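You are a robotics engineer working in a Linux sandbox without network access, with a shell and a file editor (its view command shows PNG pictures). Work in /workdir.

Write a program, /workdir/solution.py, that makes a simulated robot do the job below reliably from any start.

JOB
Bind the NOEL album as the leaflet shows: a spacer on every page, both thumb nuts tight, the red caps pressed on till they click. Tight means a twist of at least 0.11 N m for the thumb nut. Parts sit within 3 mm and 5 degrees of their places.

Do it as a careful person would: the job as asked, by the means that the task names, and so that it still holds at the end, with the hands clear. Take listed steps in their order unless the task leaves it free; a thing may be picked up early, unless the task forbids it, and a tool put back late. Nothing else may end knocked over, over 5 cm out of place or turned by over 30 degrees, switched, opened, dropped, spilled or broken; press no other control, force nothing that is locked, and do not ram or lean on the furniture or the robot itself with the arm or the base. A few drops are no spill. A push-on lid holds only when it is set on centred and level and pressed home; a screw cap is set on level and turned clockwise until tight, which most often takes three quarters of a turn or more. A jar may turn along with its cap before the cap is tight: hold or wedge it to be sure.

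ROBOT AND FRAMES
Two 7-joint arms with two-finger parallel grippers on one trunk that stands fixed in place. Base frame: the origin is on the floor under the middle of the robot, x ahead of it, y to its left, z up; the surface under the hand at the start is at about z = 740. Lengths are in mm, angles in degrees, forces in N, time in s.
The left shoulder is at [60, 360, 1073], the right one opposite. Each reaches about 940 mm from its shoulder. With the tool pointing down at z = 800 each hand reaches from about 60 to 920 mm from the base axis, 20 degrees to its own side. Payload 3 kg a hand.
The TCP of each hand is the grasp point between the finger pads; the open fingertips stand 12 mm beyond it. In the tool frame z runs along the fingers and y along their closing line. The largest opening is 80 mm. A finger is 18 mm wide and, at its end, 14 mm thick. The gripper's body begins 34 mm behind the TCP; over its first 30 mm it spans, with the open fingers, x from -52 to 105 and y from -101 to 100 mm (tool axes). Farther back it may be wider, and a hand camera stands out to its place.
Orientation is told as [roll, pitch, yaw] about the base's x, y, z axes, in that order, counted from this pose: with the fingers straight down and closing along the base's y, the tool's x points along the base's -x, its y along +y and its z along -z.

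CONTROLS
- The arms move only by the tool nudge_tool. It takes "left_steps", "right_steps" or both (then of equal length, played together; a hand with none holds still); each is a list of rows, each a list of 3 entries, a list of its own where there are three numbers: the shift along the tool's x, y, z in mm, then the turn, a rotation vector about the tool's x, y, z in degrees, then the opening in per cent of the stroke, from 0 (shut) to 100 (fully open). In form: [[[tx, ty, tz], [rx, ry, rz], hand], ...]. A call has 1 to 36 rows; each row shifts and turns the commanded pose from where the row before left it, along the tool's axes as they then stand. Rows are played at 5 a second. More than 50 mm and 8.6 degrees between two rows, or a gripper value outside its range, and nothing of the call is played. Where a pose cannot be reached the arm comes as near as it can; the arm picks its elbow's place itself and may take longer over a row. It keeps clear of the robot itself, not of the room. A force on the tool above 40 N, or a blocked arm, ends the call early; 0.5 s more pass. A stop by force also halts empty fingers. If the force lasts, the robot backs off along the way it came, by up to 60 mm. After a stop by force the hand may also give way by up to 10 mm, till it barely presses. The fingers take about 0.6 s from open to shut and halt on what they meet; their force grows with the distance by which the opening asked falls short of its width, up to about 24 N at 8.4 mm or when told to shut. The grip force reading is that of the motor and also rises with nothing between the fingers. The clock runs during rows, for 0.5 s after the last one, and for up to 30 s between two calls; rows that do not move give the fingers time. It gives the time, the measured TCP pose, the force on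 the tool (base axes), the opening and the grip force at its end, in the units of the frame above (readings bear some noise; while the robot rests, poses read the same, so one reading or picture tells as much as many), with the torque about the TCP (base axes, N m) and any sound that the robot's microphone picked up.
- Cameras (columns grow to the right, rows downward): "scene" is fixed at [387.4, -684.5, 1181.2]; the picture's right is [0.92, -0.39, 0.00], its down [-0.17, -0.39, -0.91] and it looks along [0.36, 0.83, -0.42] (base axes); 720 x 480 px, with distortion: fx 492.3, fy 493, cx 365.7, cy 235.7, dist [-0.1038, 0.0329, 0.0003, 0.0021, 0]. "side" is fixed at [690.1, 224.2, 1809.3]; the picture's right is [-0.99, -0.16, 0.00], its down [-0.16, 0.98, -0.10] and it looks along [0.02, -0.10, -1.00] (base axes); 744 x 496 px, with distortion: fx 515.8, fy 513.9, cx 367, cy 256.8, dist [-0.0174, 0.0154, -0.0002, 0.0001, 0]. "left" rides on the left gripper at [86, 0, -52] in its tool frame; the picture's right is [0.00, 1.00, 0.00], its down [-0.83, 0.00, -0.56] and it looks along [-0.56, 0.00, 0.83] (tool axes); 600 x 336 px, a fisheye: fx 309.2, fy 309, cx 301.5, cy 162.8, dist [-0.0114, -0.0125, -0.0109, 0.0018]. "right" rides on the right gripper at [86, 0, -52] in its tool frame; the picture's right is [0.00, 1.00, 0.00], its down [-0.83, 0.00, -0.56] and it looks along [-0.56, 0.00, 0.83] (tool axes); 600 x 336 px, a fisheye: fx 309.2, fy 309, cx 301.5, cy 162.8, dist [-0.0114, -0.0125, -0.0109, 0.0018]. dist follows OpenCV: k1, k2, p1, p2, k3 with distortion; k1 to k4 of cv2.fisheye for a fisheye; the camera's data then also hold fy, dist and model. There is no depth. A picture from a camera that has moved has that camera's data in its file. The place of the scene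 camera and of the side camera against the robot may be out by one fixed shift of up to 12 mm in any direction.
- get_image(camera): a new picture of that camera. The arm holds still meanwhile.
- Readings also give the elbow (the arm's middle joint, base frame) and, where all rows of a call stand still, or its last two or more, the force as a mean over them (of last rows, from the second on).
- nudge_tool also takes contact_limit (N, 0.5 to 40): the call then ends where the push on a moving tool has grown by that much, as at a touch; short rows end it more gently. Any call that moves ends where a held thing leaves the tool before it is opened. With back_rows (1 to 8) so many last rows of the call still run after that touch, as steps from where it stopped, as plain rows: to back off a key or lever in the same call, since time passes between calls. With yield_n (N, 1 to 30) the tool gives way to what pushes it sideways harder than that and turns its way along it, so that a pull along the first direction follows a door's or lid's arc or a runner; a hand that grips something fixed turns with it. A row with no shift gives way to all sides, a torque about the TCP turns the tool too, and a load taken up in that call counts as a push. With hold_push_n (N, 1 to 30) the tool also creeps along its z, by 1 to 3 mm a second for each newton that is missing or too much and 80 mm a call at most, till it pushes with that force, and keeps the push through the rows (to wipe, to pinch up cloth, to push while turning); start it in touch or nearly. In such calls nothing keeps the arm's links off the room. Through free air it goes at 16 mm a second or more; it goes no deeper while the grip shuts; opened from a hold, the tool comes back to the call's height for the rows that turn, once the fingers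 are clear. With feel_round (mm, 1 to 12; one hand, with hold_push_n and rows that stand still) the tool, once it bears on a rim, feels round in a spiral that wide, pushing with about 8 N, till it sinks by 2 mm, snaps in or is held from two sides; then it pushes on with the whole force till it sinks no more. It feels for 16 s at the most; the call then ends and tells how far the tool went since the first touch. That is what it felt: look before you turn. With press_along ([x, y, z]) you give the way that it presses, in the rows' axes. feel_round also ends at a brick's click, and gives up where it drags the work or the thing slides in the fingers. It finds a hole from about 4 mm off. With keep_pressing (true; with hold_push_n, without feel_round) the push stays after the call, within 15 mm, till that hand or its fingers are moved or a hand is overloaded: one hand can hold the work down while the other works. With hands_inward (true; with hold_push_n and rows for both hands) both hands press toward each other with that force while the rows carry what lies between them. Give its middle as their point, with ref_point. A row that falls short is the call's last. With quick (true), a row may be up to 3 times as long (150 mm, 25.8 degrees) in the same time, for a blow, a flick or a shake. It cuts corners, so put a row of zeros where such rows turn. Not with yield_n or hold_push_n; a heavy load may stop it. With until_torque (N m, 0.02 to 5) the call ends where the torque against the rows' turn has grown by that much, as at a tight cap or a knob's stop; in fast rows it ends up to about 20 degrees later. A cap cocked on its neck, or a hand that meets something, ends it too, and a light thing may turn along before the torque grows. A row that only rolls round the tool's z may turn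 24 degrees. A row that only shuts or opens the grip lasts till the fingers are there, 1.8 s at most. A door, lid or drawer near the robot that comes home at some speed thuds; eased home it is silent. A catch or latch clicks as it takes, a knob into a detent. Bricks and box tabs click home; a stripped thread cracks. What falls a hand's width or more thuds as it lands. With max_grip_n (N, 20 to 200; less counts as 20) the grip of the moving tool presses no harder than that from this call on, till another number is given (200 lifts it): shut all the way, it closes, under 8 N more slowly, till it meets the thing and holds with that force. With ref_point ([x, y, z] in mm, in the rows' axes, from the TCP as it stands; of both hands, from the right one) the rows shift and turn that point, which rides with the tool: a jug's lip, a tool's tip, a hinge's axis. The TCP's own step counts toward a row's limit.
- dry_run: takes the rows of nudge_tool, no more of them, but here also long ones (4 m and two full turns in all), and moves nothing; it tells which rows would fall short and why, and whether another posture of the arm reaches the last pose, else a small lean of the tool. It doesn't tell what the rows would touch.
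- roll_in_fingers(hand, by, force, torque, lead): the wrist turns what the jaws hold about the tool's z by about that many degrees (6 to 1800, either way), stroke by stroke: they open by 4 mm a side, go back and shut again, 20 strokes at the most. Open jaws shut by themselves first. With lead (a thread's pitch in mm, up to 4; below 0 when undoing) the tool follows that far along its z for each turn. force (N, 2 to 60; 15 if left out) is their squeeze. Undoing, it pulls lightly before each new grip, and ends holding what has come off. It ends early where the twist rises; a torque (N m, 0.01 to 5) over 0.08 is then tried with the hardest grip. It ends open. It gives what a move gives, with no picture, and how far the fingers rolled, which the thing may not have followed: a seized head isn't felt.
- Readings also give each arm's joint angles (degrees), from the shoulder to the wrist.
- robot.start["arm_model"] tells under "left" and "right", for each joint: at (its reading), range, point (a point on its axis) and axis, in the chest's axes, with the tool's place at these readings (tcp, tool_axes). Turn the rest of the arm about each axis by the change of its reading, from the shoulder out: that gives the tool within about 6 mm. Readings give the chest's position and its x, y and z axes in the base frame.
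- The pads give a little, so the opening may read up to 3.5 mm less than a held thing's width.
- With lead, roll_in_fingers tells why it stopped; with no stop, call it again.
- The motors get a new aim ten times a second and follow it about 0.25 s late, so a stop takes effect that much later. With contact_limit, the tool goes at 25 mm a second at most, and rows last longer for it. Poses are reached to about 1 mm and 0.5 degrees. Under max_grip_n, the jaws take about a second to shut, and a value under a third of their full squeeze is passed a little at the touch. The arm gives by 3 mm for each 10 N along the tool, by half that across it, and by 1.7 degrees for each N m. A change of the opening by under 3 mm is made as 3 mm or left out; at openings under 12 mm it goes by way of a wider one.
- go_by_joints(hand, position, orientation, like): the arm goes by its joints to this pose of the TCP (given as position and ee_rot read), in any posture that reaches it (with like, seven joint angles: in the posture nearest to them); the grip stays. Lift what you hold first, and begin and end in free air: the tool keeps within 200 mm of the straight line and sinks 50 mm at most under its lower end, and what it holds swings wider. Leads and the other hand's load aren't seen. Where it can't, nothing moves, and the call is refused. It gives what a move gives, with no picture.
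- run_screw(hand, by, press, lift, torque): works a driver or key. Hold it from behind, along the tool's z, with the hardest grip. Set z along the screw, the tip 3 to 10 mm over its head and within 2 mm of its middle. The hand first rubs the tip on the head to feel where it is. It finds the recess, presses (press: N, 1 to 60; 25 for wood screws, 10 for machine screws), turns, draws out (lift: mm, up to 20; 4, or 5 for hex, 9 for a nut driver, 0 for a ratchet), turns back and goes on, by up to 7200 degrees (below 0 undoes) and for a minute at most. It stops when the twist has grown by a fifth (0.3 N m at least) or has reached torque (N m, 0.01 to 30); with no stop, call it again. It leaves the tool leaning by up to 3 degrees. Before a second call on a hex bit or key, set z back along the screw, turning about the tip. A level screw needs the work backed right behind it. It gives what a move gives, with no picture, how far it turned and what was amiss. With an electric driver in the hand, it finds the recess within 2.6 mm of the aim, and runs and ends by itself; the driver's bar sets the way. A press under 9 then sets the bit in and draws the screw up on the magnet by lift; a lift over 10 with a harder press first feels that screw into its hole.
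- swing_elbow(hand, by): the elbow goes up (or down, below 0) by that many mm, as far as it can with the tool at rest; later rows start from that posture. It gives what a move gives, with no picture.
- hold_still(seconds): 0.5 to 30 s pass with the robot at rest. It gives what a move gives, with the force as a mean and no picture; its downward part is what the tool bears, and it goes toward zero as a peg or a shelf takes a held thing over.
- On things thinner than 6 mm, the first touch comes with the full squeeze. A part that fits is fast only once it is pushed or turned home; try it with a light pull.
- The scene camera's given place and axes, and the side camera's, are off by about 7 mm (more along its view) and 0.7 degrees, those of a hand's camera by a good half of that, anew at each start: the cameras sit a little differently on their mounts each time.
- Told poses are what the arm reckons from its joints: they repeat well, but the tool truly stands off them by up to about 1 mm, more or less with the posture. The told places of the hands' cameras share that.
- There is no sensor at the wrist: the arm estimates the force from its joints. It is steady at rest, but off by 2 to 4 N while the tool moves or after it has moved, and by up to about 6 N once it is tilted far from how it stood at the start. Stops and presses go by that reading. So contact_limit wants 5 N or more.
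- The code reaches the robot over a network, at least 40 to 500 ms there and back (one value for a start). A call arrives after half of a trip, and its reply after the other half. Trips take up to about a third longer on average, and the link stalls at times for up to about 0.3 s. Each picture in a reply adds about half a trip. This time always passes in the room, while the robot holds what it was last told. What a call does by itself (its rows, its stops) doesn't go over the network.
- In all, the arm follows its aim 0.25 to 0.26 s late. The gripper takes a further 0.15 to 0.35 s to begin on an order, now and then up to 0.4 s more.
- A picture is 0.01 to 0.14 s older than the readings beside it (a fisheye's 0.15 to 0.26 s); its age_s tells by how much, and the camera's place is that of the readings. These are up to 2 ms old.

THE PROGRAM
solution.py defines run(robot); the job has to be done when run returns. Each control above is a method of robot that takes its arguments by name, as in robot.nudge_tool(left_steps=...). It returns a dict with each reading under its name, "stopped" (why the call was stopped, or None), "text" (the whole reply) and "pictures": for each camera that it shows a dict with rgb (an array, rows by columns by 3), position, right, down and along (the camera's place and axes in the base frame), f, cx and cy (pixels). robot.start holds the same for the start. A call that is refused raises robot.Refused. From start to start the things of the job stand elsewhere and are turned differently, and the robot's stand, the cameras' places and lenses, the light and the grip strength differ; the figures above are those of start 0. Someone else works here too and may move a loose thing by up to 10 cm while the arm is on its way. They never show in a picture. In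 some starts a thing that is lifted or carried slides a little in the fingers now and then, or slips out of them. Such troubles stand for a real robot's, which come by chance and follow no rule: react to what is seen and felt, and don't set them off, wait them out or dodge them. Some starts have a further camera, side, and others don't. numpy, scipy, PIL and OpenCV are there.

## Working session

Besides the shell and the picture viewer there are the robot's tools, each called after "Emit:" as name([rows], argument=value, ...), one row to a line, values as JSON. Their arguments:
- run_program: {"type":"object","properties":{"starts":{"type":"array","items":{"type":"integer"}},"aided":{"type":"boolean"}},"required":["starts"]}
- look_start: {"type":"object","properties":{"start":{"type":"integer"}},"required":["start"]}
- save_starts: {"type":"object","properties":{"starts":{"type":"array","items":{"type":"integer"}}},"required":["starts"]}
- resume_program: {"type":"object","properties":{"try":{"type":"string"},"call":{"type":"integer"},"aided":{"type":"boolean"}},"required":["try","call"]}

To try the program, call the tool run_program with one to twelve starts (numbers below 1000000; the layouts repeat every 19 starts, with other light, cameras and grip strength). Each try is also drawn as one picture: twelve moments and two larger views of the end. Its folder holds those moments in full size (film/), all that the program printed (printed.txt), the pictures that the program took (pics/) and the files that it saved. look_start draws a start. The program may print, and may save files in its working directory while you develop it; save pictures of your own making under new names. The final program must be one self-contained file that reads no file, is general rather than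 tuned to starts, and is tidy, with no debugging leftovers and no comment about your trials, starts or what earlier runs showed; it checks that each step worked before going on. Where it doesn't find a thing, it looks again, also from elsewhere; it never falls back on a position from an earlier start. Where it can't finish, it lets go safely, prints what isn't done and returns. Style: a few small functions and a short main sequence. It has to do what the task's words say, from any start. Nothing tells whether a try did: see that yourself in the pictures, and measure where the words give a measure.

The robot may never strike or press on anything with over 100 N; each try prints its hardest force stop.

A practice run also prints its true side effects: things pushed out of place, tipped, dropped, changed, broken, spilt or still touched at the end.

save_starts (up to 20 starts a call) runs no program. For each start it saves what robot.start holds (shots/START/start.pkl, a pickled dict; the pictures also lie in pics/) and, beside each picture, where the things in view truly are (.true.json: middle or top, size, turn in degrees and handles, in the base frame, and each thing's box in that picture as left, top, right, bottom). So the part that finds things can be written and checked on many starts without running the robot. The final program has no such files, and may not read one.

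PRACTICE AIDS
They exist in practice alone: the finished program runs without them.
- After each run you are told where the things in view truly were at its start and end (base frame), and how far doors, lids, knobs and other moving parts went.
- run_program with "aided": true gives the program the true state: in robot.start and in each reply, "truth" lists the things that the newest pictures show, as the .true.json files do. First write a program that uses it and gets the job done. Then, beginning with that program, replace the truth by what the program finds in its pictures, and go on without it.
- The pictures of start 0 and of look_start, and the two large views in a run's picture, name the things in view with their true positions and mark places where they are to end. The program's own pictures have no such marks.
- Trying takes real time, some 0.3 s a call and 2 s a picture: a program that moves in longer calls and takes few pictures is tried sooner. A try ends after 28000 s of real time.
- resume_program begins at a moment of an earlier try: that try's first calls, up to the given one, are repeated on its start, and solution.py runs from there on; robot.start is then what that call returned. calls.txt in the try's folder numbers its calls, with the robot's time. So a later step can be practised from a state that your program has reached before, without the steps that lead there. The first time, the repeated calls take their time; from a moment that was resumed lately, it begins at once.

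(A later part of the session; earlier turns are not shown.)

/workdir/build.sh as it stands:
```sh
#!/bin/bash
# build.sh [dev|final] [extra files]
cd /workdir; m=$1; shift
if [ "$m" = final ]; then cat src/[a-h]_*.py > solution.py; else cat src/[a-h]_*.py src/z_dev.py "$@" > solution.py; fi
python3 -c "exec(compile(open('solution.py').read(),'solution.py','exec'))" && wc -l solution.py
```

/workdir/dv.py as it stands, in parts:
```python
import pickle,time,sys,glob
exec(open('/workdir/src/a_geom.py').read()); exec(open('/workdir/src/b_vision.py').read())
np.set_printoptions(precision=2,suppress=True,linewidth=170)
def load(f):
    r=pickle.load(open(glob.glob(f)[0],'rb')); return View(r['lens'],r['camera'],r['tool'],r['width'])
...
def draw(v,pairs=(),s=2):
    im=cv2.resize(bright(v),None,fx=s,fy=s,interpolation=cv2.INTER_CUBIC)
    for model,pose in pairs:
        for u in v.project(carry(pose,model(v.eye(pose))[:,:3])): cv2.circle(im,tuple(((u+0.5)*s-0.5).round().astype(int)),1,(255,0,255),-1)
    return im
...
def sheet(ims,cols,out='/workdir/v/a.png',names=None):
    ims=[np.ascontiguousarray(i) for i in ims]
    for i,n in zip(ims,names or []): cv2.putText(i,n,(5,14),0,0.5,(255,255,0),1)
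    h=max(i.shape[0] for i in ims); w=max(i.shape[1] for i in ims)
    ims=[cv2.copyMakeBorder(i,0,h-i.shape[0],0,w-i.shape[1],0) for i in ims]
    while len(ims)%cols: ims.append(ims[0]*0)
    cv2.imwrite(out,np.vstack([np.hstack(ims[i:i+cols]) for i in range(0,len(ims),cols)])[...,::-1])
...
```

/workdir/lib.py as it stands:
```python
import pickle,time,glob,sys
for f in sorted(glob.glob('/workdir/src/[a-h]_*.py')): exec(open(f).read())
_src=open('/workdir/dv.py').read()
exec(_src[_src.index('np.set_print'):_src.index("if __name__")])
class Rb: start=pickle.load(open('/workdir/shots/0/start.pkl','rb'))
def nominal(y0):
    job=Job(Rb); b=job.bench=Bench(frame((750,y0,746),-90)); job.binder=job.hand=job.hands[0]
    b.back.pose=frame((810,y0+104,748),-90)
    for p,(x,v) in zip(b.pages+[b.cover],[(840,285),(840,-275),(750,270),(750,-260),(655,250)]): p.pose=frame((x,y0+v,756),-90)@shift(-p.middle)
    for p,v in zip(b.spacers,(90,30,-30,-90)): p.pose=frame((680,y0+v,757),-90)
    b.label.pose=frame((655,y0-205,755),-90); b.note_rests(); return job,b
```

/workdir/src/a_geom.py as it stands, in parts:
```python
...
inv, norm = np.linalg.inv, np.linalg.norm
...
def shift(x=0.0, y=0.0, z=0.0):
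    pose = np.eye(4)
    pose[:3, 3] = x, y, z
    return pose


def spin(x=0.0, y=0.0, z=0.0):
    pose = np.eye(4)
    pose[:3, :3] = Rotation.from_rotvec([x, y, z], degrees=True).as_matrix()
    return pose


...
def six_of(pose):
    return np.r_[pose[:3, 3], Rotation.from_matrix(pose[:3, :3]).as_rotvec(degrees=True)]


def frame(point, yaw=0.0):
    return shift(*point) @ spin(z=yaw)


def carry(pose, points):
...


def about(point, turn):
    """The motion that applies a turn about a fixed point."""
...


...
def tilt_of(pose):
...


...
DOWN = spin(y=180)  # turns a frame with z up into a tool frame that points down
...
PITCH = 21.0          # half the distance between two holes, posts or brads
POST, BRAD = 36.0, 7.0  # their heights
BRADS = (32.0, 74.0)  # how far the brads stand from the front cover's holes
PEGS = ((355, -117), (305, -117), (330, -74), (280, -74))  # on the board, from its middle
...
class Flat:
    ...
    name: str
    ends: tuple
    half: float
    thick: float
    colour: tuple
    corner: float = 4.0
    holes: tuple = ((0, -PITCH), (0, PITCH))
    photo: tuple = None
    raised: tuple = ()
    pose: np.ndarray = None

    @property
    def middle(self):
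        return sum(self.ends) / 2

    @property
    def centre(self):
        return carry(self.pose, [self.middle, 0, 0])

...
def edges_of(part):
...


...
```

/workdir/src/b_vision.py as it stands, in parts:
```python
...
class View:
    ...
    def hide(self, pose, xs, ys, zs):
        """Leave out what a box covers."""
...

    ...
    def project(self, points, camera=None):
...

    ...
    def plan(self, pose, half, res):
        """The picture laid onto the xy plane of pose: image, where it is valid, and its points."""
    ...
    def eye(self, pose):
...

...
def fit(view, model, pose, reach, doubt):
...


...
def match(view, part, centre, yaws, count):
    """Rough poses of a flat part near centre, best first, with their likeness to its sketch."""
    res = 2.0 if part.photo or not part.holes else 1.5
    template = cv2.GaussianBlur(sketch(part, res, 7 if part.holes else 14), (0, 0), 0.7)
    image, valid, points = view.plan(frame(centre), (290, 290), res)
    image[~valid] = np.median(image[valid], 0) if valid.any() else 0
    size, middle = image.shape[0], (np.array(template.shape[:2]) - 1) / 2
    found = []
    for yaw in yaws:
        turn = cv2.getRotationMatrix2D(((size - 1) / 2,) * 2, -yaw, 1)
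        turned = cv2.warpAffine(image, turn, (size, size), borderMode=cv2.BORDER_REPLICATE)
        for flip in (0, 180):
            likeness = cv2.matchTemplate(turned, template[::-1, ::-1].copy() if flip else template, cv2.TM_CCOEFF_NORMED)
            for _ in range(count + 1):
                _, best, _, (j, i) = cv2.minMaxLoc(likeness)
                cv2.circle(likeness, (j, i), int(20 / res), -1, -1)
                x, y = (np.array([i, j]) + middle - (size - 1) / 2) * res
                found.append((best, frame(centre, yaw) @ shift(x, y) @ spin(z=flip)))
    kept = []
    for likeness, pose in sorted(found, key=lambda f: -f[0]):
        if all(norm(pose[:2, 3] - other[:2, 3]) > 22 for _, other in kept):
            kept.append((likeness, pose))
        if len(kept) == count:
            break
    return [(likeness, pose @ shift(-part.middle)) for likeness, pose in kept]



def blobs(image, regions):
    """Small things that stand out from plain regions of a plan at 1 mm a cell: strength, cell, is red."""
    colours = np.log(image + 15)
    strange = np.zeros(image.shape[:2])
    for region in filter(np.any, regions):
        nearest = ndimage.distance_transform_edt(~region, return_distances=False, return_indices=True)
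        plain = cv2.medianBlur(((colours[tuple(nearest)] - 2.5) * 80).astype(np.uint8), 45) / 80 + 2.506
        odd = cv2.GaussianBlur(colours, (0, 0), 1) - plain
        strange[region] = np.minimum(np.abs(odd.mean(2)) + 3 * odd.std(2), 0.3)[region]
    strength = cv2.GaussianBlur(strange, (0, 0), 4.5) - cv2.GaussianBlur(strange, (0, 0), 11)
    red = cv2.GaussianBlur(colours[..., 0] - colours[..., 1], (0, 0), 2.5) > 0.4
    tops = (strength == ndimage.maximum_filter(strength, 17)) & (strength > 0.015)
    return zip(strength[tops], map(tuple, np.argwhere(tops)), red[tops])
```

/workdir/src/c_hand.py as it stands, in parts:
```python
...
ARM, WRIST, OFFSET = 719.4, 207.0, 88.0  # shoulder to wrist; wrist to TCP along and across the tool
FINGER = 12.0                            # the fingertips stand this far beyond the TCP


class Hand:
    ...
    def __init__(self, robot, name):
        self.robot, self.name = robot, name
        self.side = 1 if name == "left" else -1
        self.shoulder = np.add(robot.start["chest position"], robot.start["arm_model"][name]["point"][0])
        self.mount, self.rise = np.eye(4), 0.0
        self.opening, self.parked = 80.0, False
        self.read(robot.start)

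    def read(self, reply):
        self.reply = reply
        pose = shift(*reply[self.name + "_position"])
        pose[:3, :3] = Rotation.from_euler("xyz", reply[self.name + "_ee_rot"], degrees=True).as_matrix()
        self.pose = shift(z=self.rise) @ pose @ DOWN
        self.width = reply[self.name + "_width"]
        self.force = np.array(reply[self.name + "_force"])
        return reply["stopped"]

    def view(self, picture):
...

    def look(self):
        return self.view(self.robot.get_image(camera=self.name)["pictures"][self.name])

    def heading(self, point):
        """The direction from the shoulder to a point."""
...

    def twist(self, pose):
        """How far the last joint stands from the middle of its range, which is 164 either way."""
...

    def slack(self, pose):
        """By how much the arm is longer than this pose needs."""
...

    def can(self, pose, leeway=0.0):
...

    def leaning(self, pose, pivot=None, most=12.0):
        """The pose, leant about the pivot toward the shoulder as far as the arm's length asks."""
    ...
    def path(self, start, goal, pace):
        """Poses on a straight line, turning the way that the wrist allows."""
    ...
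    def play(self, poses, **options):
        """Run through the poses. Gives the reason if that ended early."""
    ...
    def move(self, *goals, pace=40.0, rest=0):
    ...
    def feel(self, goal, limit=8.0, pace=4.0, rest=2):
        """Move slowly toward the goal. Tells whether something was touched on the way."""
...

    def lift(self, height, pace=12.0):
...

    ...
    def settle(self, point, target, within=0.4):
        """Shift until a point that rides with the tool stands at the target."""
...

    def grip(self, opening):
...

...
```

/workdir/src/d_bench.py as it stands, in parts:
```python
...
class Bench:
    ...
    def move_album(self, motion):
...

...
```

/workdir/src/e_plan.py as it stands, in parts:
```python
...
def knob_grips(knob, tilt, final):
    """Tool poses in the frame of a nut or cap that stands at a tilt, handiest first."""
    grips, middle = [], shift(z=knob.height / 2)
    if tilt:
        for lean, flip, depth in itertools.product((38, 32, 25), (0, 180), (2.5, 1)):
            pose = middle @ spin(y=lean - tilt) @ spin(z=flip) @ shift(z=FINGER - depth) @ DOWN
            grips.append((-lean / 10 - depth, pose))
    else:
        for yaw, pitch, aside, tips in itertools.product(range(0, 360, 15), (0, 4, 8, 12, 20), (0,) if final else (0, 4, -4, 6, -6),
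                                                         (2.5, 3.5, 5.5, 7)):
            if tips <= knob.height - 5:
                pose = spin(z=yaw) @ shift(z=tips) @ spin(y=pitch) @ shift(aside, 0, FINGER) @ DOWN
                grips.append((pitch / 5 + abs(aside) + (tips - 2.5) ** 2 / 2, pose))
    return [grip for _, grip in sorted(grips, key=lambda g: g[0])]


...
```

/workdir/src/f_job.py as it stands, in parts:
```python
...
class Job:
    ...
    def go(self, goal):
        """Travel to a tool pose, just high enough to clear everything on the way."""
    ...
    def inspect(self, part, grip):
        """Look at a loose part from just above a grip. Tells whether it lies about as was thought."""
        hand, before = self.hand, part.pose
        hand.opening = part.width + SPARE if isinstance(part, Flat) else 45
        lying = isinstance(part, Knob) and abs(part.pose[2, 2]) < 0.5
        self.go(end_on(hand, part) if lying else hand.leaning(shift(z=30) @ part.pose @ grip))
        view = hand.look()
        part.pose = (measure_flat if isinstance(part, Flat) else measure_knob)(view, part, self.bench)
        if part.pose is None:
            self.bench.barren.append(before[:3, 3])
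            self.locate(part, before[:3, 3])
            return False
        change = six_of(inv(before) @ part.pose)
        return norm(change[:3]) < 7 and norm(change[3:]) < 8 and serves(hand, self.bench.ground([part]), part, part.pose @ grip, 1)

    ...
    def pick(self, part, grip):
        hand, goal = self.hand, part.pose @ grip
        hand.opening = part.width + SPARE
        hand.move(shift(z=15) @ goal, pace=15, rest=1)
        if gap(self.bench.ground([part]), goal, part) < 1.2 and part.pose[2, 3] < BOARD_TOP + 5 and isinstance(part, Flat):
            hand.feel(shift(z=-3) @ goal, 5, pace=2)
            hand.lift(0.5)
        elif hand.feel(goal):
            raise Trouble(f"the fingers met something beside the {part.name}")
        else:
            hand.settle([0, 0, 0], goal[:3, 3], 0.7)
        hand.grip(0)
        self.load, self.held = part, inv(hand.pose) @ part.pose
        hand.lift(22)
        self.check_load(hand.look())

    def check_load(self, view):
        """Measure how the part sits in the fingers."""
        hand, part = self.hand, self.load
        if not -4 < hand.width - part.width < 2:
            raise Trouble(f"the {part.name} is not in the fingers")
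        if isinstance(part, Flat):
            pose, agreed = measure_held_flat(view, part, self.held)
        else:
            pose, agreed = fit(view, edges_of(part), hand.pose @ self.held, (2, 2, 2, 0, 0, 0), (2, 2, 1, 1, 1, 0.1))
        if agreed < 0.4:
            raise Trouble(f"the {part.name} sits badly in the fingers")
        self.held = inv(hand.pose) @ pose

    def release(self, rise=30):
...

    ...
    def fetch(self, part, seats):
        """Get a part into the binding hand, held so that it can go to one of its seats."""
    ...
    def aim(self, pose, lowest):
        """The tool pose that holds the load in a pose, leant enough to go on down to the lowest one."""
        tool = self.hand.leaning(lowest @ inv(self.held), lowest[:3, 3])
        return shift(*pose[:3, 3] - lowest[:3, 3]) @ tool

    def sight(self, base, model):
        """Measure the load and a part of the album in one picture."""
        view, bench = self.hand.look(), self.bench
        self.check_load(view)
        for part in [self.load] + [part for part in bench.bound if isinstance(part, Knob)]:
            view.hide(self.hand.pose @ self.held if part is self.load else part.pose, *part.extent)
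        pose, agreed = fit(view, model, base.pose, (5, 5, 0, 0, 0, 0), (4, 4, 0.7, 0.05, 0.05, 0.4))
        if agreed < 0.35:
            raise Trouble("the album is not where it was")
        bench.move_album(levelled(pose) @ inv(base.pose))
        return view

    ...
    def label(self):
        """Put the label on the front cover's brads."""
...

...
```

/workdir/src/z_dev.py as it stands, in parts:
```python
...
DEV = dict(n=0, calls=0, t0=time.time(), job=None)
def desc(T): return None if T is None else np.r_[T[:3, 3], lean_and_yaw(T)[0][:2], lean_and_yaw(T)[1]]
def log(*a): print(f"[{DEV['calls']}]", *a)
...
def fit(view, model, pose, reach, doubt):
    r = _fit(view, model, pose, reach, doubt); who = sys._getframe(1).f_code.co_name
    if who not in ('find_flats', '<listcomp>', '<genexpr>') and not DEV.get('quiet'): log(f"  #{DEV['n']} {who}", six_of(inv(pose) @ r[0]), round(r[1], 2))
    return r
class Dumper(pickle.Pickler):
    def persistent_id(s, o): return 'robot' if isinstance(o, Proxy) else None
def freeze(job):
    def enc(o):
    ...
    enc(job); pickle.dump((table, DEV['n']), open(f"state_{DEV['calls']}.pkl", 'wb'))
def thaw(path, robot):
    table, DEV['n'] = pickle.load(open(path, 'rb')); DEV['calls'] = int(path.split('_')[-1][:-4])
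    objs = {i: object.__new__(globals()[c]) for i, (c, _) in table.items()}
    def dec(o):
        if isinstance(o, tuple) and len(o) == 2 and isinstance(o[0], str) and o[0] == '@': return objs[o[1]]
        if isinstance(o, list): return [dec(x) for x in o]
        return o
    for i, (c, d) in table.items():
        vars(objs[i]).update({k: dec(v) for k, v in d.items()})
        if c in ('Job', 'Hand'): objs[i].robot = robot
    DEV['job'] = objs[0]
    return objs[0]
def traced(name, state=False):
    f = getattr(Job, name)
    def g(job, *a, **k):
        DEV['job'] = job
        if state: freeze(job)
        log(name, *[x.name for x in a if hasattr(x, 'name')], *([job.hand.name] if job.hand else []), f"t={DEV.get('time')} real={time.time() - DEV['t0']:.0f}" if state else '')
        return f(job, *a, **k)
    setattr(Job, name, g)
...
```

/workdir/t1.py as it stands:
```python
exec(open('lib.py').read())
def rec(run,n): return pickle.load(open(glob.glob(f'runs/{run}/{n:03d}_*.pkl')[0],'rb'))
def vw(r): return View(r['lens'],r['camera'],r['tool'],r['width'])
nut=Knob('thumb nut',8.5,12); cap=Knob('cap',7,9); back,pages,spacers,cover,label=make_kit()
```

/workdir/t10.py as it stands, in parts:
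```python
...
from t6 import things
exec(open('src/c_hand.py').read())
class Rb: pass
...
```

```bash
cd /workdir && python3 - <<'E'
import re
p='src/b_vision.py'; s=open(p).read()
s=s.replace('''    return [(likeness, pose @ shift(-part.middle)) for likeness, pose in kept]


''','''    return [(likeness, pose @ shift(-part.middle)) for likeness, pose in kept]


def tints(view, part, pose, rim=0.0):
    """The fine changes of colour on a flat part's face and a rim round it, at 0.5 mm a cell."""
    half = np.ptp(part.ends) / 2 - 2 + rim, part.half - 2 + rim
    image, valid, _ = view.plan(pose @ shift(part.middle), half, 0.5)
    valid = ndimage.binary_erosion(valid, iterations=3, border_value=1)[..., None].astype(np.float32)
    tint = np.diff(np.log(image + 10), axis=2) * valid
    fine, broad = (ndimage.gaussian_filter(tint, (s, s, 0)) / (ndimage.gaussian_filter(valid, (s, s, 0)) + 1e-6) for s in (1.2, 6))
    return np.tanh((fine - broad) / 0.06) * valid


def trace(view, part, pattern, pose, reach):
    """The pose within reach at which a flat part's known tints best match the picture, and how well."""
    for rim, turns in ((reach, np.linspace(-0.5, 0.5, 1 + reach // 2 * 2) * reach), (2, np.linspace(-0.6, 0.6, 5))):
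        poses = [pose @ shift(part.middle) @ spin(z=turn) @ shift(-part.middle) for turn in turns]
        scores = np.array([cv2.matchTemplate(tints(view, part, p, rim), pattern, cv2.TM_CCOEFF_NORMED) for p in poses])
        best = np.unravel_index(scores.argmax(), scores.shape)
        x, y = np.array(ndimage.center_of_mass(np.maximum(scores[best[0]] - 0.9 * scores[best], 0))) / 2 - rim
        pose = poses[best[0]] @ shift(x, y)
    return pose, scores[best]

''')
open(p,'w').write(s)
E
cat > t2.py <<'E'
exec(open('t1.py').read())
ims=[]
for run in ('009_start1','009_start12','009_start5','009_start14','009_start3'):
    fs=sorted(glob.glob(f'runs/{run}/[0-9]*.pkl')); R=[(f.split('/')[-1][:-4],pickle.load(open(f,'rb'))) for f in fs]
    i=[k for k,(n,r) in enumerate(R) if r['load']=='front cover'][0]-1
    n,r=R[i]; v=vw(r); P,a=fit(v,edges_of(cover),dict(r['poses'])['front cover'],(6,6,0,0,0,3),(5,5,2,.5,.5,3))
    pat=tints(v,cover,P); C=dict(R[i+5][1]['poses'])['front cover']@shift(z=-1)
    print(run,n,round(a,2),desc(C))
    for n,r in R[i+4:]:
        if 'sight' in n or 'thread' in n:
            v=vw(r)
            if r['load']:
                part={'thumb nut':nut,'cap':cap,'label':label}[r['load']]; v.hide(r['tool']@r['held'],*part.extent)
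            if r['load']=='cap': v.hide(dict(r['poses'])['label'],(-32,32),(-17,17),(-2,0))
            t=time.time(); Q,s=trace(v,cover,pat,C,8); print('  ',n,r['load'],six_of(inv(C)@Q)[[0,1,5]],round(s,2),round(time.time()-t,2))
            if run in('009_start12',) and 'sight' in n:
                u=(v.project(carry(Q,[30,0,0]))*2).astype(int); im=cv2.copyMakeBorder(draw(v,[(edges_of(cover),Q)],2),300,300,300,300,0); ims.append(im[u[1]+300-200:u[1]+420,u[0]+130:u[0]+470])
sheet(ims,4)
E
python3 t2.py
```

```text
009_start1 062_inspect 0.87 [810.49 137.9  778.41   0.     0.   -89.61]
   066_thread None [-0.2 -0.1  0. ] 0.96 0.14
   069_sight thumb nut [ 0.06 -0.49  0.  ] 0.57 0.13
   081_sight thumb nut [ 2.92 -0.53 -0.3 ] 0.58 0.13
   090_sight label [-0.49  0.98  0.  ] 0.86 0.13
   091_thread label [-1.62  1.09  0.  ] 0.59 0.14
   092_thread None [-0.7   1.84  0.3 ] 0.51 0.13
   098_sight cap [-0.92  1.47  0.  ] 0.62 0.14
009_start12 065_inspect 0.81 [808.02 137.64 778.47   0.     0.   -89.4 ]
   069_thread None [-0.33  0.09  0.  ] 0.97 0.15
   072_sight thumb nut [-1.05 -0.43  0.  ] 0.57 0.14
   084_sight thumb nut [ 0.9   0.94 -1.7 ] 0.5 0.15
   093_sight label [-2.37  2.84 -0.3 ] 0.81 0.14
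   094_thread label [-2.85  2.8  -0.3 ] 0.55 0.15
   095_thread None [-2.28  1.42 -1.  ] 0.46 0.13
   101_sight cap [-2.58  1.06 -1.  ] 0.58 0.15
009_start5 062_inspect 0.91 [811.89  88.48 778.08   0.     0.   -90.19]
   066_thread None [ 0.02  0.11 -0.3 ] 0.95 0.13
   077_sight thumb nut [-0.05 -0.55  0.  ] 0.61 0.13
   091_sight thumb nut [-0.97  0.01 -1.3 ] 0.64 0.13
   107_sight label [ 0.51 -0.39  1.7 ] 0.81 0.13
   108_thread label [ 0.35 -0.44  1.  ] 0.59 0.14
   109_thread None [ 0.55 -2.54 -1.  ] 0.45 0.13
   115_sight cap [ 1.18 -2.18 -1.  ] 0.55 0.13
009_start14 062_inspect 0.88 [812.39 190.4  778.1    0.     0.   -90.43]
   066_thread None [ 0.02 -0.98  0.  ] 0.96 0.15
   069_sight thumb nut [-0.28 -1.34  0.  ] 0.55 0.14
   081_sight thumb nut [ 0.29  0.23 -3.3 ] 0.79 0.15
009_start3 062_inspect 0.79 [808.86 239.51 778.32   0.     0.   -89.63]
   066_thread None [-0.96 -1.18  0.3 ] 0.97 0.13
   069_sight thumb nut [-0.8  -1.67  0.3 ] 0.56 0.12
   081_sight thumb nut [ 1.72 -2.85 -3.3 ] 0.75 0.13
   090_sight label [-6.93 -4.96 -4.6 ] 0.52 0.13
```

View /workdir/v/a.png

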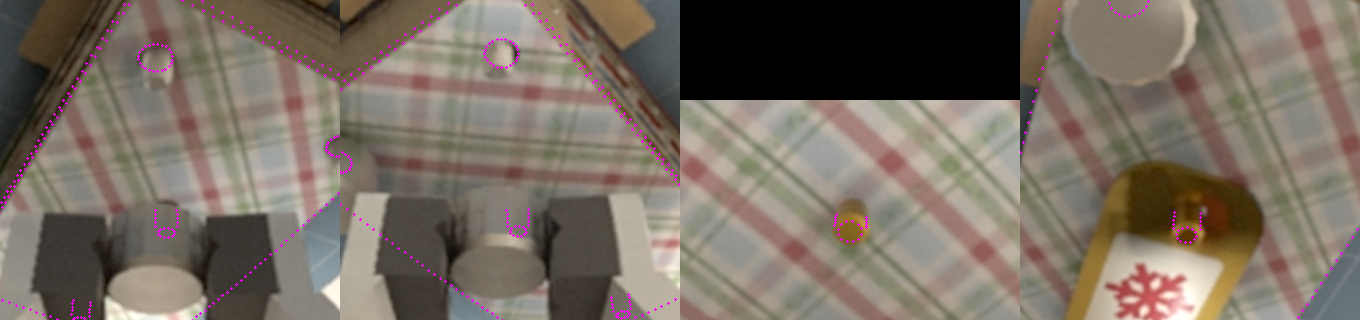

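```bash
cd /workdir && python3 - <<'E'
p='src/b_vision.py'; s=open(p).read()
a=s.index('def trace('); b=s.index('def blobs')
s=s[:a]+'''def trace(view, part, pose, reach, depth=0.0):
    """The pose within reach at which a flat part's pattern best matches the picture, and how well."""
    middle = shift(part.middle)
    stages = [(reach, [spin(z=turn) for turn in np.arange(-reach, reach + 1, 2) / 2]),
              (2 + depth, [shift(z=z) for z in np.arange(-depth, depth + 0.1, 0.25)]),
              (2, [spin(z=turn) for turn in np.linspace(-0.6, 0.6, 5)])]
    for rim, changes in stages:
        poses = [pose @ middle @ change @ inv(middle) for change in changes]
        scores = np.array([cv2.matchTemplate(tints(view, part, p, rim), part.pattern, cv2.TM_CCOEFF_NORMED) for p in poses])
        best = scores.max((1, 2)).argmax()
        peak = np.maximum(scores[best] - 0.9 * scores.max(), 0) + 1e-12
        pose = poses[best] @ shift(*np.array(ndimage.center_of_mass(peak)) / 2 - rim)
    return pose, scores.max()


'''+s[b:]
open(p,'w').write(s)
p='src/a_geom.py'; s=open(p).read()
s=s.replace('''    raised: tuple = ()
    pose''','''    raised: tuple = ()
    pattern: np.ndarray = None
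    pose''')
open(p,'w').write(s)
E
sed -i 's/pat=tints(v,cover,P);/cover.pattern=tints(v,cover,P);/; s/trace(v,cover,pat,C,8)/trace(v,cover,C,8,3)/; s/\[\[0,1,5\]\]/[[0,1,2,5]]/' t2.py; python3 t2.py
```

```text
009_start1 062_inspect 0.87 [810.49 137.9  778.41   0.     0.   -89.61]
   066_thread None [ 0.24 -0.1  -0.5   0.  ] 0.97 0.36
   069_sight thumb nut [ 0.45 -0.21 -0.5   0.  ] 0.57 0.35
   081_sight thumb nut [ 3.73 -1.   -1.   -0.6 ] 0.59 0.35
   090_sight label [-0.01  0.99 -0.75  0.  ] 0.88 0.37
   091_thread label [-0.11  1.06 -1.75  0.  ] 0.62 0.37
   092_thread None [-0.16  1.84 -0.75  0.3 ] 0.51 0.37
   098_sight cap [-0.53  1.64 -0.75  0.  ] 0.62 0.37
009_start12 065_inspect 0.81 [808.02 137.64 778.47   0.     0.   -89.4 ]
   069_thread None [ 0.21  0.09 -0.75  0.  ] 0.97 0.42
   072_sight thumb nut [-0.52 -0.06 -0.75  0.  ] 0.57 0.37
   084_sight thumb nut [ 1.32  0.59 -0.75 -2.  ] 0.51 0.41
   093_sight label [-1.95  2.82 -0.75 -0.3 ] 0.81 0.37
   094_thread label [-2.25  2.79 -0.75  0.  ] 0.55 0.41
   095_thread None [-2.29  1.41  0.   -1.  ] 0.46 0.36
   101_sight cap [-2.6   1.04  0.   -1.  ] 0.58 0.42
009_start5 062_inspect 0.91 [811.89  88.48 778.08   0.     0.   -90.19]
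   066_thread None [ 0.02  0.1   0.   -0.3 ] 0.95 0.37
   077_sight thumb nut [-0.05 -0.55  0.    0.  ] 0.61 0.37
   091_sight thumb nut [-1.54  0.73  1.25 -1.  ] 0.66 0.36
   107_sight label [ 0.97 -0.11 -0.75  1.4 ] 0.81 0.37
   108_thread label [ 0.74 -0.46 -0.5   1.  ] 0.59 0.37
   109_thread None [ 0.54 -2.54  0.   -1.  ] 0.45 0.35
   115_sight cap [ 1.18 -2.18  0.   -1.  ] 0.55 0.34
009_start14 062_inspect 0.88 [812.39 190.4  778.1    0.     0.   -90.43]
   066_thread None [ 0.45 -1.   -0.5   0.  ] 0.96 0.4
   069_sight thumb nut [-0.28 -1.34  0.    0.  ] 0.55 0.36
   081_sight thumb nut [-1.21 -0.26  1.25 -3.  ] 0.82 0.4
009_start3 062_inspect 0.79 [808.86 239.51 778.32   0.     0.   -89.63]
   066_thread None [-0.39 -1.18 -0.75  0.3 ] 0.98 0.36
   069_sight thumb nut [-0.37 -1.27 -0.75  0.  ] 0.56 0.36
   081_sight thumb nut [-0.89 -3.54  2.5  -3.  ] 0.84 0.36
   090_sight label [-8.23 -4.69  3.   -4.6 ] 0.58 0.35
```

```bash
cd /workdir && python3 - <<'E'
p='src/c_hand.py'; s=open(p).read()
s=s.replace('''FINGER = 12.0                            # the fingertips stand this far beyond the TCP
''','''FINGER = 12.0                            # the fingertips stand this far beyond the TCP
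CAMERA = (86.2, 0, -51.6)                # the camera's place on the tool
''')
s=s.replace('''        self.mount, self.rise = np.eye(4), 0.0
''','''        self.mount, self.rise, self.bias = np.eye(4), 0.0, np.zeros(3)
''')
s=s.replace('''        self.pose = shift(z=self.rise) @ pose @ DOWN
''','''        self.pose = shift(*self.bias + [0, 0, self.rise]) @ pose @ DOWN
''')
s=s.replace('''        return self.view(self.robot.get_image(camera=self.name)["pictures"][self.name])
''','''        """Take a picture, and bring the tool's reading into line with the camera's."""
        self.read(self.robot.get_image(camera=self.name))
        picture = self.reply["pictures"][self.name]
        self.bias = self.bias + picture["position"] + [0, 0, self.rise] - carry(self.pose, CAMERA)
        self.read(self.reply)
        return self.view(picture)
''')
open(p,'w').write(s)
p='src/f_job.py'; s=open(p).read()
s=s.replace('''        change = six_of(inv(before) @ part.pose)
''','''        if part is self.bench.cover:
            part.pattern = tints(view, part, part.pose)
        change = six_of(inv(before) @ part.pose)
''')
s=s.replace('''        hand.lift(22)
        self.check_load(hand.look())
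''','''        if isinstance(part, Knob):
            self.check_load(hand.look())
        hand.lift(22)
        if isinstance(part, Flat):
            self.check_load(hand.look())
''')
s=s.replace("(2, 2, 2, 0, 0, 0), (2, 2, 1, 1, 1, 0.1))","(2, 2, 0, 0, 0, 0), (2, 2, 0.02, 0.1, 0.1, 0.1))")
s=s.replace('''        pose, agreed = fit(view, model, base.pose, (5, 5, 0, 0, 0, 0), (4, 4, 0.7, 0.05, 0.05, 0.4))
''','''        if base is bench.cover:
            pose, agreed = trace(view, base, base.pose, 8)
        else:
            pose, agreed = fit(view, model, base.pose, (5, 5, 0, 0, 0, 0), (4, 4, 0.7, 0.05, 0.05, 0.4))
''')
open(p,'w').write(s)
p='src/z_dev.py'; s=open(p).read()
s=s.replace('''class Dumper(pickle.Pickler):
    def persistent_id(s, o): return 'robot' if isinstance(o, Proxy) else None
''','''_trace = trace
def trace(view, part, pose, *a):
    r = _trace(view, part, pose, *a); log(f"  #{DEV['n']} trace", six_of(inv(pose) @ r[0])[[0, 1, 2, 5]], round(float(r[1]), 2)); return r
''')
s=s.replace("if who not in ('find_flats', '<listcomp>', '<genexpr>')","if who not in ('find_flats', 'measure_knob', '<listcomp>', '<genexpr>')")
s=s.replace('''def traced(name''','''_mk = measure_knob
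def measure_knob(view, knob, bench):
    r = _mk(view, knob, bench); log(f"  #{DEV['n']} knob", desc(r), 'was', knob.pose[:3, 3]); return r
def traced(name''')
s=s.replace('''        if c in ('Job', 'Hand'): objs[i].robot = robot
''','''        if c in ('Job', 'Hand'): objs[i].robot = robot
        if c == 'Hand': vars(objs[i]).setdefault('bias', np.zeros(3)); objs[i].read(robot.start)
''')
s=s.replace('''def thaw(path, robot):
    table, DEV['n'] = pickle.load(open(path, 'rb')); DEV['calls'] = int(path.split('_')[-1][:-4])
''','''def thaw(robot):
    import base64, zlib
    states = pickle.loads(zlib.decompress(base64.b64decode(STATES)))
    miss = lambda st: sum(norm(d['pose'][:3, 3] - robot.start[d['name'] + '_position']) for c, d in st[1][0].values() if c == 'Hand') + abs(st[2] - robot.start['time'])
    path, (table, DEV['n']), _ = min(states, key=miss); DEV['calls'] = int(path.split('_')[-1][:-4]); log('thaw', path)
''')
open(p,'w').write(s)
E
cat > states.py <<'E'
# states.py run_dir:call ...  -> src/y_states.py
exec(open('/workdir/t1.py').read())
import zlib,base64
out=[]
for a in sys.argv[1:]:
    run,call=a.split(':'); path=f'runs/{run}/state_{call}.pkl'; st=pickle.load(open(path,'rb'))
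    t=[float(l.split()[1]) for l in open(f'runs/{run}/calls.txt') if l.split()[0]==call][0]
    for c,d in st[0].values():
        if c=='Flat' and d['name']=='front cover' and d.get('pattern') is None:
            R=[pickle.load(open(f,'rb')) for f in sorted(glob.glob(f'runs/{run}/[0-9]*.pkl'))]
            i=[k for k,r in enumerate(R) if r['load']=='front cover']
            if i:
                r=R[i[0]-1]; v=vw(r); P,_=fit(v,edges_of(cover),dict(r['poses'])['front cover'],(6,6,0,0,0,3),(5,5,2,.5,.5,3)); d['pattern']=tints(v,cover,P)
    out.append((path,st,t))
open('src/y_states.py','w').write('STATES=%r\n'%base64.b64encode(zlib.compress(pickle.dumps(out))))
E
cat > src/x2.py <<'E'
def where(job,seat,tag):
    h=job.hand; r=h.reply
    log(' ',tag,six_of(inv(frame(seat[:3,3]))@h.pose@job.held)[:3],'F',h.force,'M',r[h.name+'_moment'],'w',h.width,'tilt %.1f twist %.0f'%(tilt_of(h.pose@DOWN),h.twist(h.pose)))
def say(r): log('   TEXT',' | '.join(l for l in r['text'].splitlines() if not l.startswith(('left_','right_','chest','time'))))
def bear(h,d): return d*carry(spin(z=h.heading(h.pose[:3,3])),[-0.5,0,-1])
def best_run(h,seat,held):
    yaws=np.arange(0,720,7.5); tools=[seat@spin(z=-y)@inv(held) for y in yaws]; best=(0,0); n=0
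    for i,t in enumerate(tools):
        n=n+1 if h.can(t,1) and abs(h.twist(t))<150 else 0
        best=max(best,(n,i))
    n,i=best; return seat@spin(z=-yaws[i-n+1]), (n-1)*7.5
def hover(job,knob,spot,tip,turn):
    h,cover=job.binder,job.bench.cover
    job.fetch(knob,[cover.pose@frame(spot,y) for y in range(0,360,15)])
    if turn: seat,angle=best_run(h,cover.pose@frame(spot),job.held)
    else: seat,angle=max((cover.pose@frame(spot,y) for y in range(0,360,5)),key=lambda s:min(h.slack(s@inv(job.held)),9)-abs(h.twist(s@inv(job.held))+25)/100),0
    seat=inv(cover.pose)@seat; over=shift(z=tip-spot[2])@seat
    away=-(cover.pose@seat@inv(job.held))[:3,0]*[1,1,0]
    job.go(job.aim(shift(*22*away)@cover.pose@over@shift(z=12),cover.pose@seat))
    job.sight(cover,None)
    goal=job.aim(cover.pose@over@shift(z=2.5),cover.pose@seat)
    h.move(goal,pace=12,rest=2); h.settle(job.held[:3,3],(goal@job.held)[:3,3])
    seat=cover.pose@seat; where(job,seat,'over')
    h.feel(shift(z=-8)@h.pose,5,pace=1.5); where(job,seat,'down')
    return seat,angle
def see_knob(job,knob,seat,z):
    h,cover=job.hand,job.bench.cover; v=h.look(); local=inv(cover.pose)@seat
    p,a=trace(v,cover,cover.pose,4); job.bench.move_album(p@inv(cover.pose)); seat=cover.pose@local
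    p,a=fit(v,edges_of(knob),seat@shift(z=z),(0,0,2,0,0,0),(.3,.3,3,.1,.1,.1)); z=(inv(seat)@p)[2,3]; log('   height',round(z,2))
    return seat,z
def screw(job,nut,spot):
    seat,angle=hover(job,nut,spot,POST-32+2,True); h=job.hand; say(h.reply); log('angle',angle); z=3.7; total=0; stops=0
    plans=[(best_run(h,seat,inv(g)),g) for g in [shift(z=3)@spin(y=p)@shift(z=FINGER)@DOWN for p in (0,2,4,8,12)]]
    (start,sweep),g=max(plans,key=lambda p:p[0][1]); log('sweep',sweep,tilt_of(g@DOWN)); start=inv(seat)@start
    for k in range(24):
        p0=h.pose; c=seat[:3,3]; b=bear(h,1.2)
        h.play([shift(*b)@p0]*3); where(job,seat,'load'); p0=h.pose; y0=h.twist(p0)
        st=h.play([shift(z=-0.8*a/360)@about(c,spin(z=-a))@p0 for a in np.arange(7.5,angle+1,7.5)[:36]],until_torque=0.15)
        d=y0-h.twist(h.pose); total+=d; where(job,seat,f'turned {d:.0f} total {total:.0f}')
        if st:
            say(h.reply); stops+=1
            if z<1.5:
              for i in range(8):
                if h.twist(h.pose)<-150: break
                h.play([about(c,spin(z=-8))@h.pose]*4); where(job,seat,'  more')
              stops+=5
        h.play([shift(*-b)@h.pose]); h.grip(27)
        z=max(0,z-0.8*d/360)
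        h.move(seat@start@shift(z=z)@g,rest=2)
        seat,z=see_knob(job,nut,seat,z)
        goal=seat@start@shift(z=max(z,0))@g; h.move(goal,rest=1); h.settle([0,0,0],goal[:3,3]); job.held=inv(g); angle=sweep
        if stops>5 or total>2600: break
        h.grip(0)
    r=job.robot.roll_in_fingers(hand=h.name,by=90,force=15,torque=0.15,lead=0.8); h.read(r); h.opening=h.width; say(r); where(job,seat,'rolled')
    job.release(30); seat,z=see_knob(job,nut,seat,0); nut.pose=seat; job.bench.bound.append(nut)
def press(job,cap,spot):
    seat,_=hover(job,cap,spot,BRAD,False); h=job.hand; job.check_load(h.look()); p0=h.pose; done=np.zeros(3)
    for k in range(10):
        d=bear(h,1.2)+0.5*(p0[:3,3]-h.pose[:3,3])*[1,1,0]; done+=d
        h.play([shift(*d)@h.pose]*3); where(job,seat,f'push {done}')
        if 'click' in h.reply['text'] or h.force[2]>27: break
    say(h.reply); h.look()
    h.play([shift(*-bear(h,0.3*h.force[2]))@h.pose]*3); where(job,seat,'eased')
    job.release(30); seat,z=see_knob(job,cap,seat,1); cap.pose=seat; job.bench.bound.append(cap)
Job.screw,Job.press=screw,press
traced('screw',True); traced('press',True)
def experiment(robot):
    job=thaw(robot); b=job.bench; h=job.hand; c=b.cover
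    v=h.look(); p,_=trace(v,c,c.pose@shift(z=-1),8,3); b.move_album(p@inv(c.pose))
    for tw in (120,40,-28,-80,-140):
        g=frame(carry(c.pose,[20,0,32]),h.heading(c.centre)-45+tw)@shift(25)@DOWN; job.go(h.leaning(g)); log('twist',tw,'bias',h.bias); trace(h.look(),c,c.pose,4,2)
    for nut,y in zip(b.nuts,(-PITCH,PITCH)): job.screw(nut,(0,y,0))
    job.label()
    for cap,x in zip(b.caps,BRADS): job.press(cap,(x,0,b.label.thick))
E
python3 states.py 009_start12:246 009_start5:220 009_start1:218 009_start3:218 && ./build.sh dev src/y_states.py src/x2.py
```

```text
1483 solution.py
```

Emit:
resume_program(try="009_start1", call=218)

```text
start 1: the program ran to its end; ended at 324 s after 1 calls; force stops 0; side effects: none; picture: runs/010_start1/film.png
truly, at the start (base frame, mm): album page middle [840.0, 320.0, 756.0], turned -90.0 degrees; spacer strip middle [680.0, 125.0, 755.0], turned -90.0 degrees; album page middle [840.0, -240.0, 756.0], turned -90.0 degrees; spacer strip middle [680.0, 65.0, 755.0], turned -90.0 degrees; album page middle [750.0, 305.0, 756.0], turned -90.0 degrees; spacer strip middle [680.0, 5.0, 755.0], turned -90.0 degrees; album page middle [750.0, -225.0, 756.0], turned -90.0 degrees; spacer strip middle [680.0, -55.0, 755.0], turned -90.0 degrees; plaid front cover middle [655.0, 285.0, 758.0], turned -90.0 degrees; label plate middle [655.0, -170.0, 754.0], turned -90.0 degrees; thumb nut middle [687.0, -347.0, 752.0], turned 52.0 degrees; brad cap middle [593.0, -280.0, 744.0], turned 67.0 degrees; thumb nut middle [714.0, -90.0, 752.0], turned -164.0 degrees; brad cap middle [652.0, -369.0, 750.0], turned -147.0 degrees; project board middle [750.0, 35.0, 746.0], turned -90.0 degrees
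truly, at the end (base frame, mm): album page middle [809.0, 37.0, 752.0], turned -90.0 degrees; spacer strip middle [810.0, 139.0, 753.0], turned -90.0 degrees; album page middle [809.0, 53.0, 759.0], turned -90.0 degrees; spacer strip middle [810.0, 138.0, 760.0], turned -90.0 degrees; album page middle [809.0, 69.0, 765.0], turned -90.0 degrees; spacer strip middle [809.0, 139.0, 766.0], turned -90.0 degrees; album page middle [810.0, 84.0, 771.0], turned -90.0 degrees; spacer strip middle [809.0, 138.0, 773.0], turned -90.0 degrees; plaid front cover middle [810.0, 100.0, 780.0], turned -90.0 degrees; label plate middle [655.0, -170.0, 754.0], turned -90.0 degrees; thumb nut middle [687.0, -347.0, 752.0], turned 52.0 degrees; brad cap middle [593.0, -280.0, 744.0], turned 67.0 degrees; thumb nut middle [714.0, -90.0, 752.0], turned -164.0 degrees; brad cap middle [652.0, -369.0, 750.0], turned -147.0 degrees; album back cover middle [810.0, 34.0, 765.0], turned -90.0 degrees; project board middle [750.0, 35.0, 746.0], turned -90.0 degrees
[218] thaw runs/009_start1/state_218.pkl
"solution.py", line 1404, in run
    (globals().get('experiment') or _run)(Proxy(robot))
    ~~~~~~~~~~~~~~~~~~~~~~~~~~~~~~~~~~~~~^^^^^^^^^^^^^^
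  File "solution.py", line 1478, in experiment
    v=h.look(); p,_=trace(v,c,c.pose@shift(z=-1),8,3); b.move_album(p@inv(c.pose))
  File "solution.py", line 1345, in look
    v = _look(h); DEV['n'] += 1; who = sys._getframe(1).f_code.co_name
  File "solution.py", line 549, in look
    self.read(self.robot.get_image(camera=self.name))
    ~~~~~~~~~^^^^^^^^^^^^^^^^^^^^^^^^^^^^^^^^^^^^^^^^
  File "solution.py", line 535, in read
    pose = shift(*reply[self.name + "_position"])
                  ~~~~~^^^^^^^^^^^^^^^^^^^^^^^^^
KeyError: 'left_position'

[219] END None 292
```

```bash
cd /workdir && python3 - <<'E'
p='src/c_hand.py'; s=open(p).read()
s=s.replace('''        self.read(self.robot.get_image(camera=self.name))
        picture = self.reply["pictures"][self.name]
        self.bias = self.bias + picture["position"] + [0, 0, self.rise] - carry(self.pose, CAMERA)
        self.read(self.reply)
''','''        picture = self.robot.get_image(camera=self.name)["pictures"][self.name]
        miss = np.add(picture["position"], [0, 0, self.rise]) - carry(self.pose, CAMERA)
        self.bias, self.pose = self.bias + miss, shift(*miss) @ self.pose
''')
open(p,'w').write(s)
p='src/z_dev.py'; s=open(p).read()
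s=s.replace("; objs[i].read(robot.start)","")
s=s.replace("sum(norm(d['pose'][:3, 3] - robot.start[d['name'] + '_position']) for c, d in st[1][0].values() if c == 'Hand') + abs(st[2] - robot.start['time'])",
 "min(norm(carry(d['pose'], CAMERA) - (robot.start['pictures'][d['name']]['position'] if d['name'] in robot.start['pictures'] else 9999)) if 'left_position' not in robot.start else norm(d['pose'][:3, 3] - robot.start[d['name'] + '_position']) + abs(st[2] - robot.start['time']) for c, d in st[1][0].values() if c == 'Hand')")
s=s.replace("log('thaw', path)","log('thaw', path, list(robot.start)[:5])")
open(p,'w').write(s)
E
python3 states.py 009_start1:218 && ./build.sh dev src/y_states.py src/x2.py
```

```text
1482 solution.py
```

Emit:
resume_program(try="009_start1", call=218)

```text
start 1: the program ran to its end; ended at 396 s after 27 calls; force stops 0; side effects: alb nut1 is still touched; picture: runs/011_start1/film.png
truly, at the start (base frame, mm): album page middle [840.0, 320.0, 756.0], turned -90.0 degrees; spacer strip middle [680.0, 125.0, 755.0], turned -90.0 degrees; album page middle [840.0, -240.0, 756.0], turned -90.0 degrees; spacer strip middle [680.0, 65.0, 755.0], turned -90.0 degrees; album page middle [750.0, 305.0, 756.0], turned -90.0 degrees; spacer strip middle [680.0, 5.0, 755.0], turned -90.0 degrees; album page middle [750.0, -225.0, 756.0], turned -90.0 degrees; spacer strip middle [680.0, -55.0, 755.0], turned -90.0 degrees; plaid front cover middle [655.0, 285.0, 758.0], turned -90.0 degrees; label plate middle [655.0, -170.0, 754.0], turned -90.0 degrees; thumb nut middle [687.0, -347.0, 752.0], turned 52.0 degrees; brad cap middle [593.0, -280.0, 744.0], turned 67.0 degrees; thumb nut middle [714.0, -90.0, 752.0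], turned -164.0 degrees; brad cap middle [652.0, -369.0, 750.0], turned -147.0 degrees; project board middle [750.0, 35.0, 746.0], turned -90.0 degrees
truly, at the end (base frame, mm): album page middle [809.0, 37.0, 752.0], turned -90.0 degrees; album page middle [809.0, 53.0, 759.0], turned -90.0 degrees; album page middle [809.0, 69.0, 765.0], turned -90.0 degrees; album page middle [810.0, 84.0, 771.0], turned -90.0 degrees; plaid front cover middle [810.0, 100.0, 780.0], turned -90.0 degrees; label plate middle [655.0, -170.0, 754.0], turned -90.0 degrees; thumb nut middle [687.0, -347.0, 752.0], turned 52.0 degrees; brad cap middle [593.0, -280.0, 744.0], turned 67.0 degrees; thumb nut middle [789.0, 107.0, 802.0], turned -28.0 degrees; brad cap middle [652.0, -369.0, 750.0], turned -147.0 degrees; album back cover middle [810.0, 34.0, 765.0], turned -90.0 degrees; project board middle [750.0, 35.0, 746.0], turned -90.0 degrees; leaflet middle [1088.0, -33.0, 873.0], turned -87.0 degrees; tea towel middle [922.0, -545.0, 761.0], its own corners [[1003.0, -654.0, 748.0], [925.0, -631.0, 748.0], [803.0, -463.0, 741.0], [987.0, -578.0, 773.0]], 20% lying open
[218] thaw runs/009_start1/state_218.pkl ['stopped', 'text', 'time', 'left_position', 'left_ee_rot']
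[219]   #67 trace [ 0.46  0.04 -0.5   0.  ] 0.97
[220] twist 120 bias [ 1.11 -0.3  -0.1 ]
[221]   #68 trace [ 0.44  0.11  0.   -0.  ] 0.83
[222] twist 40 bias [ 1.12 -0.67 -0.1 ]
[223]   #69 trace [ 0.19 -0.06 -0.25 -0.  ] 0.84
[224] twist -28 bias [ 0.78 -0.5  -0.25]
[225]   #70 trace [-0.11  0.26  0.   -0.  ] 0.97
[226] twist -80 bias [ 1.13 -0.24 -0.05]
[227]   #71 trace [-0.14  0.18  0.   -0.3 ] 0.87
[228] twist -140 bias [ 1.19 -0.39 -0.15]
[229]   #72 trace [ 0.54  0.52  0.   -0.  ] 0.84
[229] screw thumb nut left t=344.2 real=17
[231]   #73 knob None was [713.5  -87.84 746.  ]
[239]   #76 knob [ 730.41 -161.59  746.07    0.      0.     -0.  ] was [ 729.53 -160.31  746.  ]
[239] pick thumb nut left 
[243]   #77 check_load [ 0.34  0.24  0.    0.    0.   -0.  ] 0.73
2,True); h=job.hand; say(h.reply); log('angle',angle); z=3.7; total=0; stops=0
               ~~~~~^^^^^^^^^^^^^^^^^^^^^^^^^^^^^
  File "solution.py", line 1427, in hover
    job.go(job.aim(shift(*22*away)@cover.pose@over@shift(z=12),cover.pose@seat))
    ~~~~~~^^^^^^^^^^^^^^^^^^^^^^^^^^^^^^^^^^^^^^^^^^^^^^^^^^^^^^^^^^^^^^^^^^^^^^
  File "solution.py", line 998, in go
    hand.travel(goal, need)
    ~~~~~~~~~~~^^^^^^^^^^^^
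  File "solution.py", line 623, in travel
    self.move(*way, goal, rest=2)
    ~~~~~~~~~^^^^^^^^^^^^^^^^^^^^
  File "solution.py", line 610, in move
    raise Trouble(f"the {self.name} hand fell short of its goal")
<run_path>.Trouble: the left hand fell short of its goal

[245] END 396.4 57
```

```bash
cd /workdir && cat >> t1.py <<'E'
def thaw_file(path):
    table,_=pickle.load(open(glob.glob(path)[0],'rb')); objs={i:object.__new__(globals()[c]) for i,(c,_) in table.items()}
    def dec(o):
        if isinstance(o,tuple) and len(o)==2 and isinstance(o[0],str) and o[0]=='@': return objs[o[1]]
        return [dec(x) for x in o] if isinstance(o,list) else o
    for i,(c,d) in table.items(): vars(objs[i]).update({k:dec(v) for k,v in d.items()})
    return objs[0]
E
cat > t2.py <<'E'
exec(open('t1.py').read())
job=thaw_file('runs/011_start1/state_245.pkl'); h=job.hand
src=open('src/x2.py').read(); exec(src[src.index('def best_run'):src.index('def hover')])
print(desc(h.pose@DOWN),h.twist(h.pose),h.slack(h.pose),six_of(job.held@DOWN))
seat,angle=best_run(h,job.bench.cover.pose@frame((0,-21,0)),job.held); t=seat@inv(job.held); print(desc(t@DOWN),h.twist(t),h.slack(t),angle)
r=rec('011_start1',77); print(desc(r['tool']@DOWN),h.twist(r['tool']),h.slack(r['tool']))
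print(Rb.start['arm_model']['left']['range'])
E
python3 t2.py; tail -4 runs/011_start1/calls.txt; ls runs/011_start1/film | tail -2; cp runs/011_start1/film/$(ls runs/011_start1/film | tail -1) v/a.png
```

```text
[789.81 103.03 812.94  19.44   1.8  -87.53] -23.13506688178876 -0.6127909396410587 [ -1.92  -0.13  16.71 -23.92 -10.13 133.41]
[790.16 133.33 794.24  20.23   2.67 -81.94] -19.700661213731166 5.212276518350109 127.5
[ 727.81 -159.07  762.74  -14.52  -14.33  135.16] -141.98003850519694 12.227196956138869
[[-164.0, 164.0], [-99.0, 99.0], [-164.0, 164.0], [6.0, 174.0], [-164.0, 164.0], [-33.0, 179.0], [-209.0, 119.0]]
242 389.9 s nudge_tool
243 390.0 s get_image
244 391.4 s nudge_tool
245 396.4 s nudge_tool
10_396s.png
11_396s.png
```

```bash
cd /workdir && python3 - <<'E'
p='src/e_plan.py'; s=open(p).read()
s=s.replace('''        for yaw, pitch, aside, tips in itertools.product(range(0, 360, 15), (0, 4, 8, 12, 20), (0,) if final else (0, 4, -4, 6, -6),
                                                         (2.5, 3.5, 5.5, 7)):
''','''        pitches, asides = ((0, 2, 4, 8), [0]) if final else ((0, 4, 8, 12, 20), (0, 4, -4, 6, -6))
        for yaw, pitch, aside, tips in itertools.product(range(0, 360, 15), pitches, asides, (2.5, 3.5, 5.5, 7)):
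''')
open(p,'w').write(s)
p='src/f_job.py'; s=open(p).read()
s=s.replace('''        return shift(*pose[:3, 3] - lowest[:3, 3]) @ tool
''','''        return self.hand.leaning(shift(*pose[:3, 3] - lowest[:3, 3]) @ tool, pose[:3, 3])
''')
open(p,'w').write(s)
p='src/x2.py'; s=open(p).read()
a=s.index("    for tw in (120"); b=s.index("    for nut,y in zip(b.nuts")
s=s[:a]+s[b:]
open(p,'w').write(s)
E
./build.sh dev src/y_states.py src/x2.py
```

```text
1480 solution.py
```

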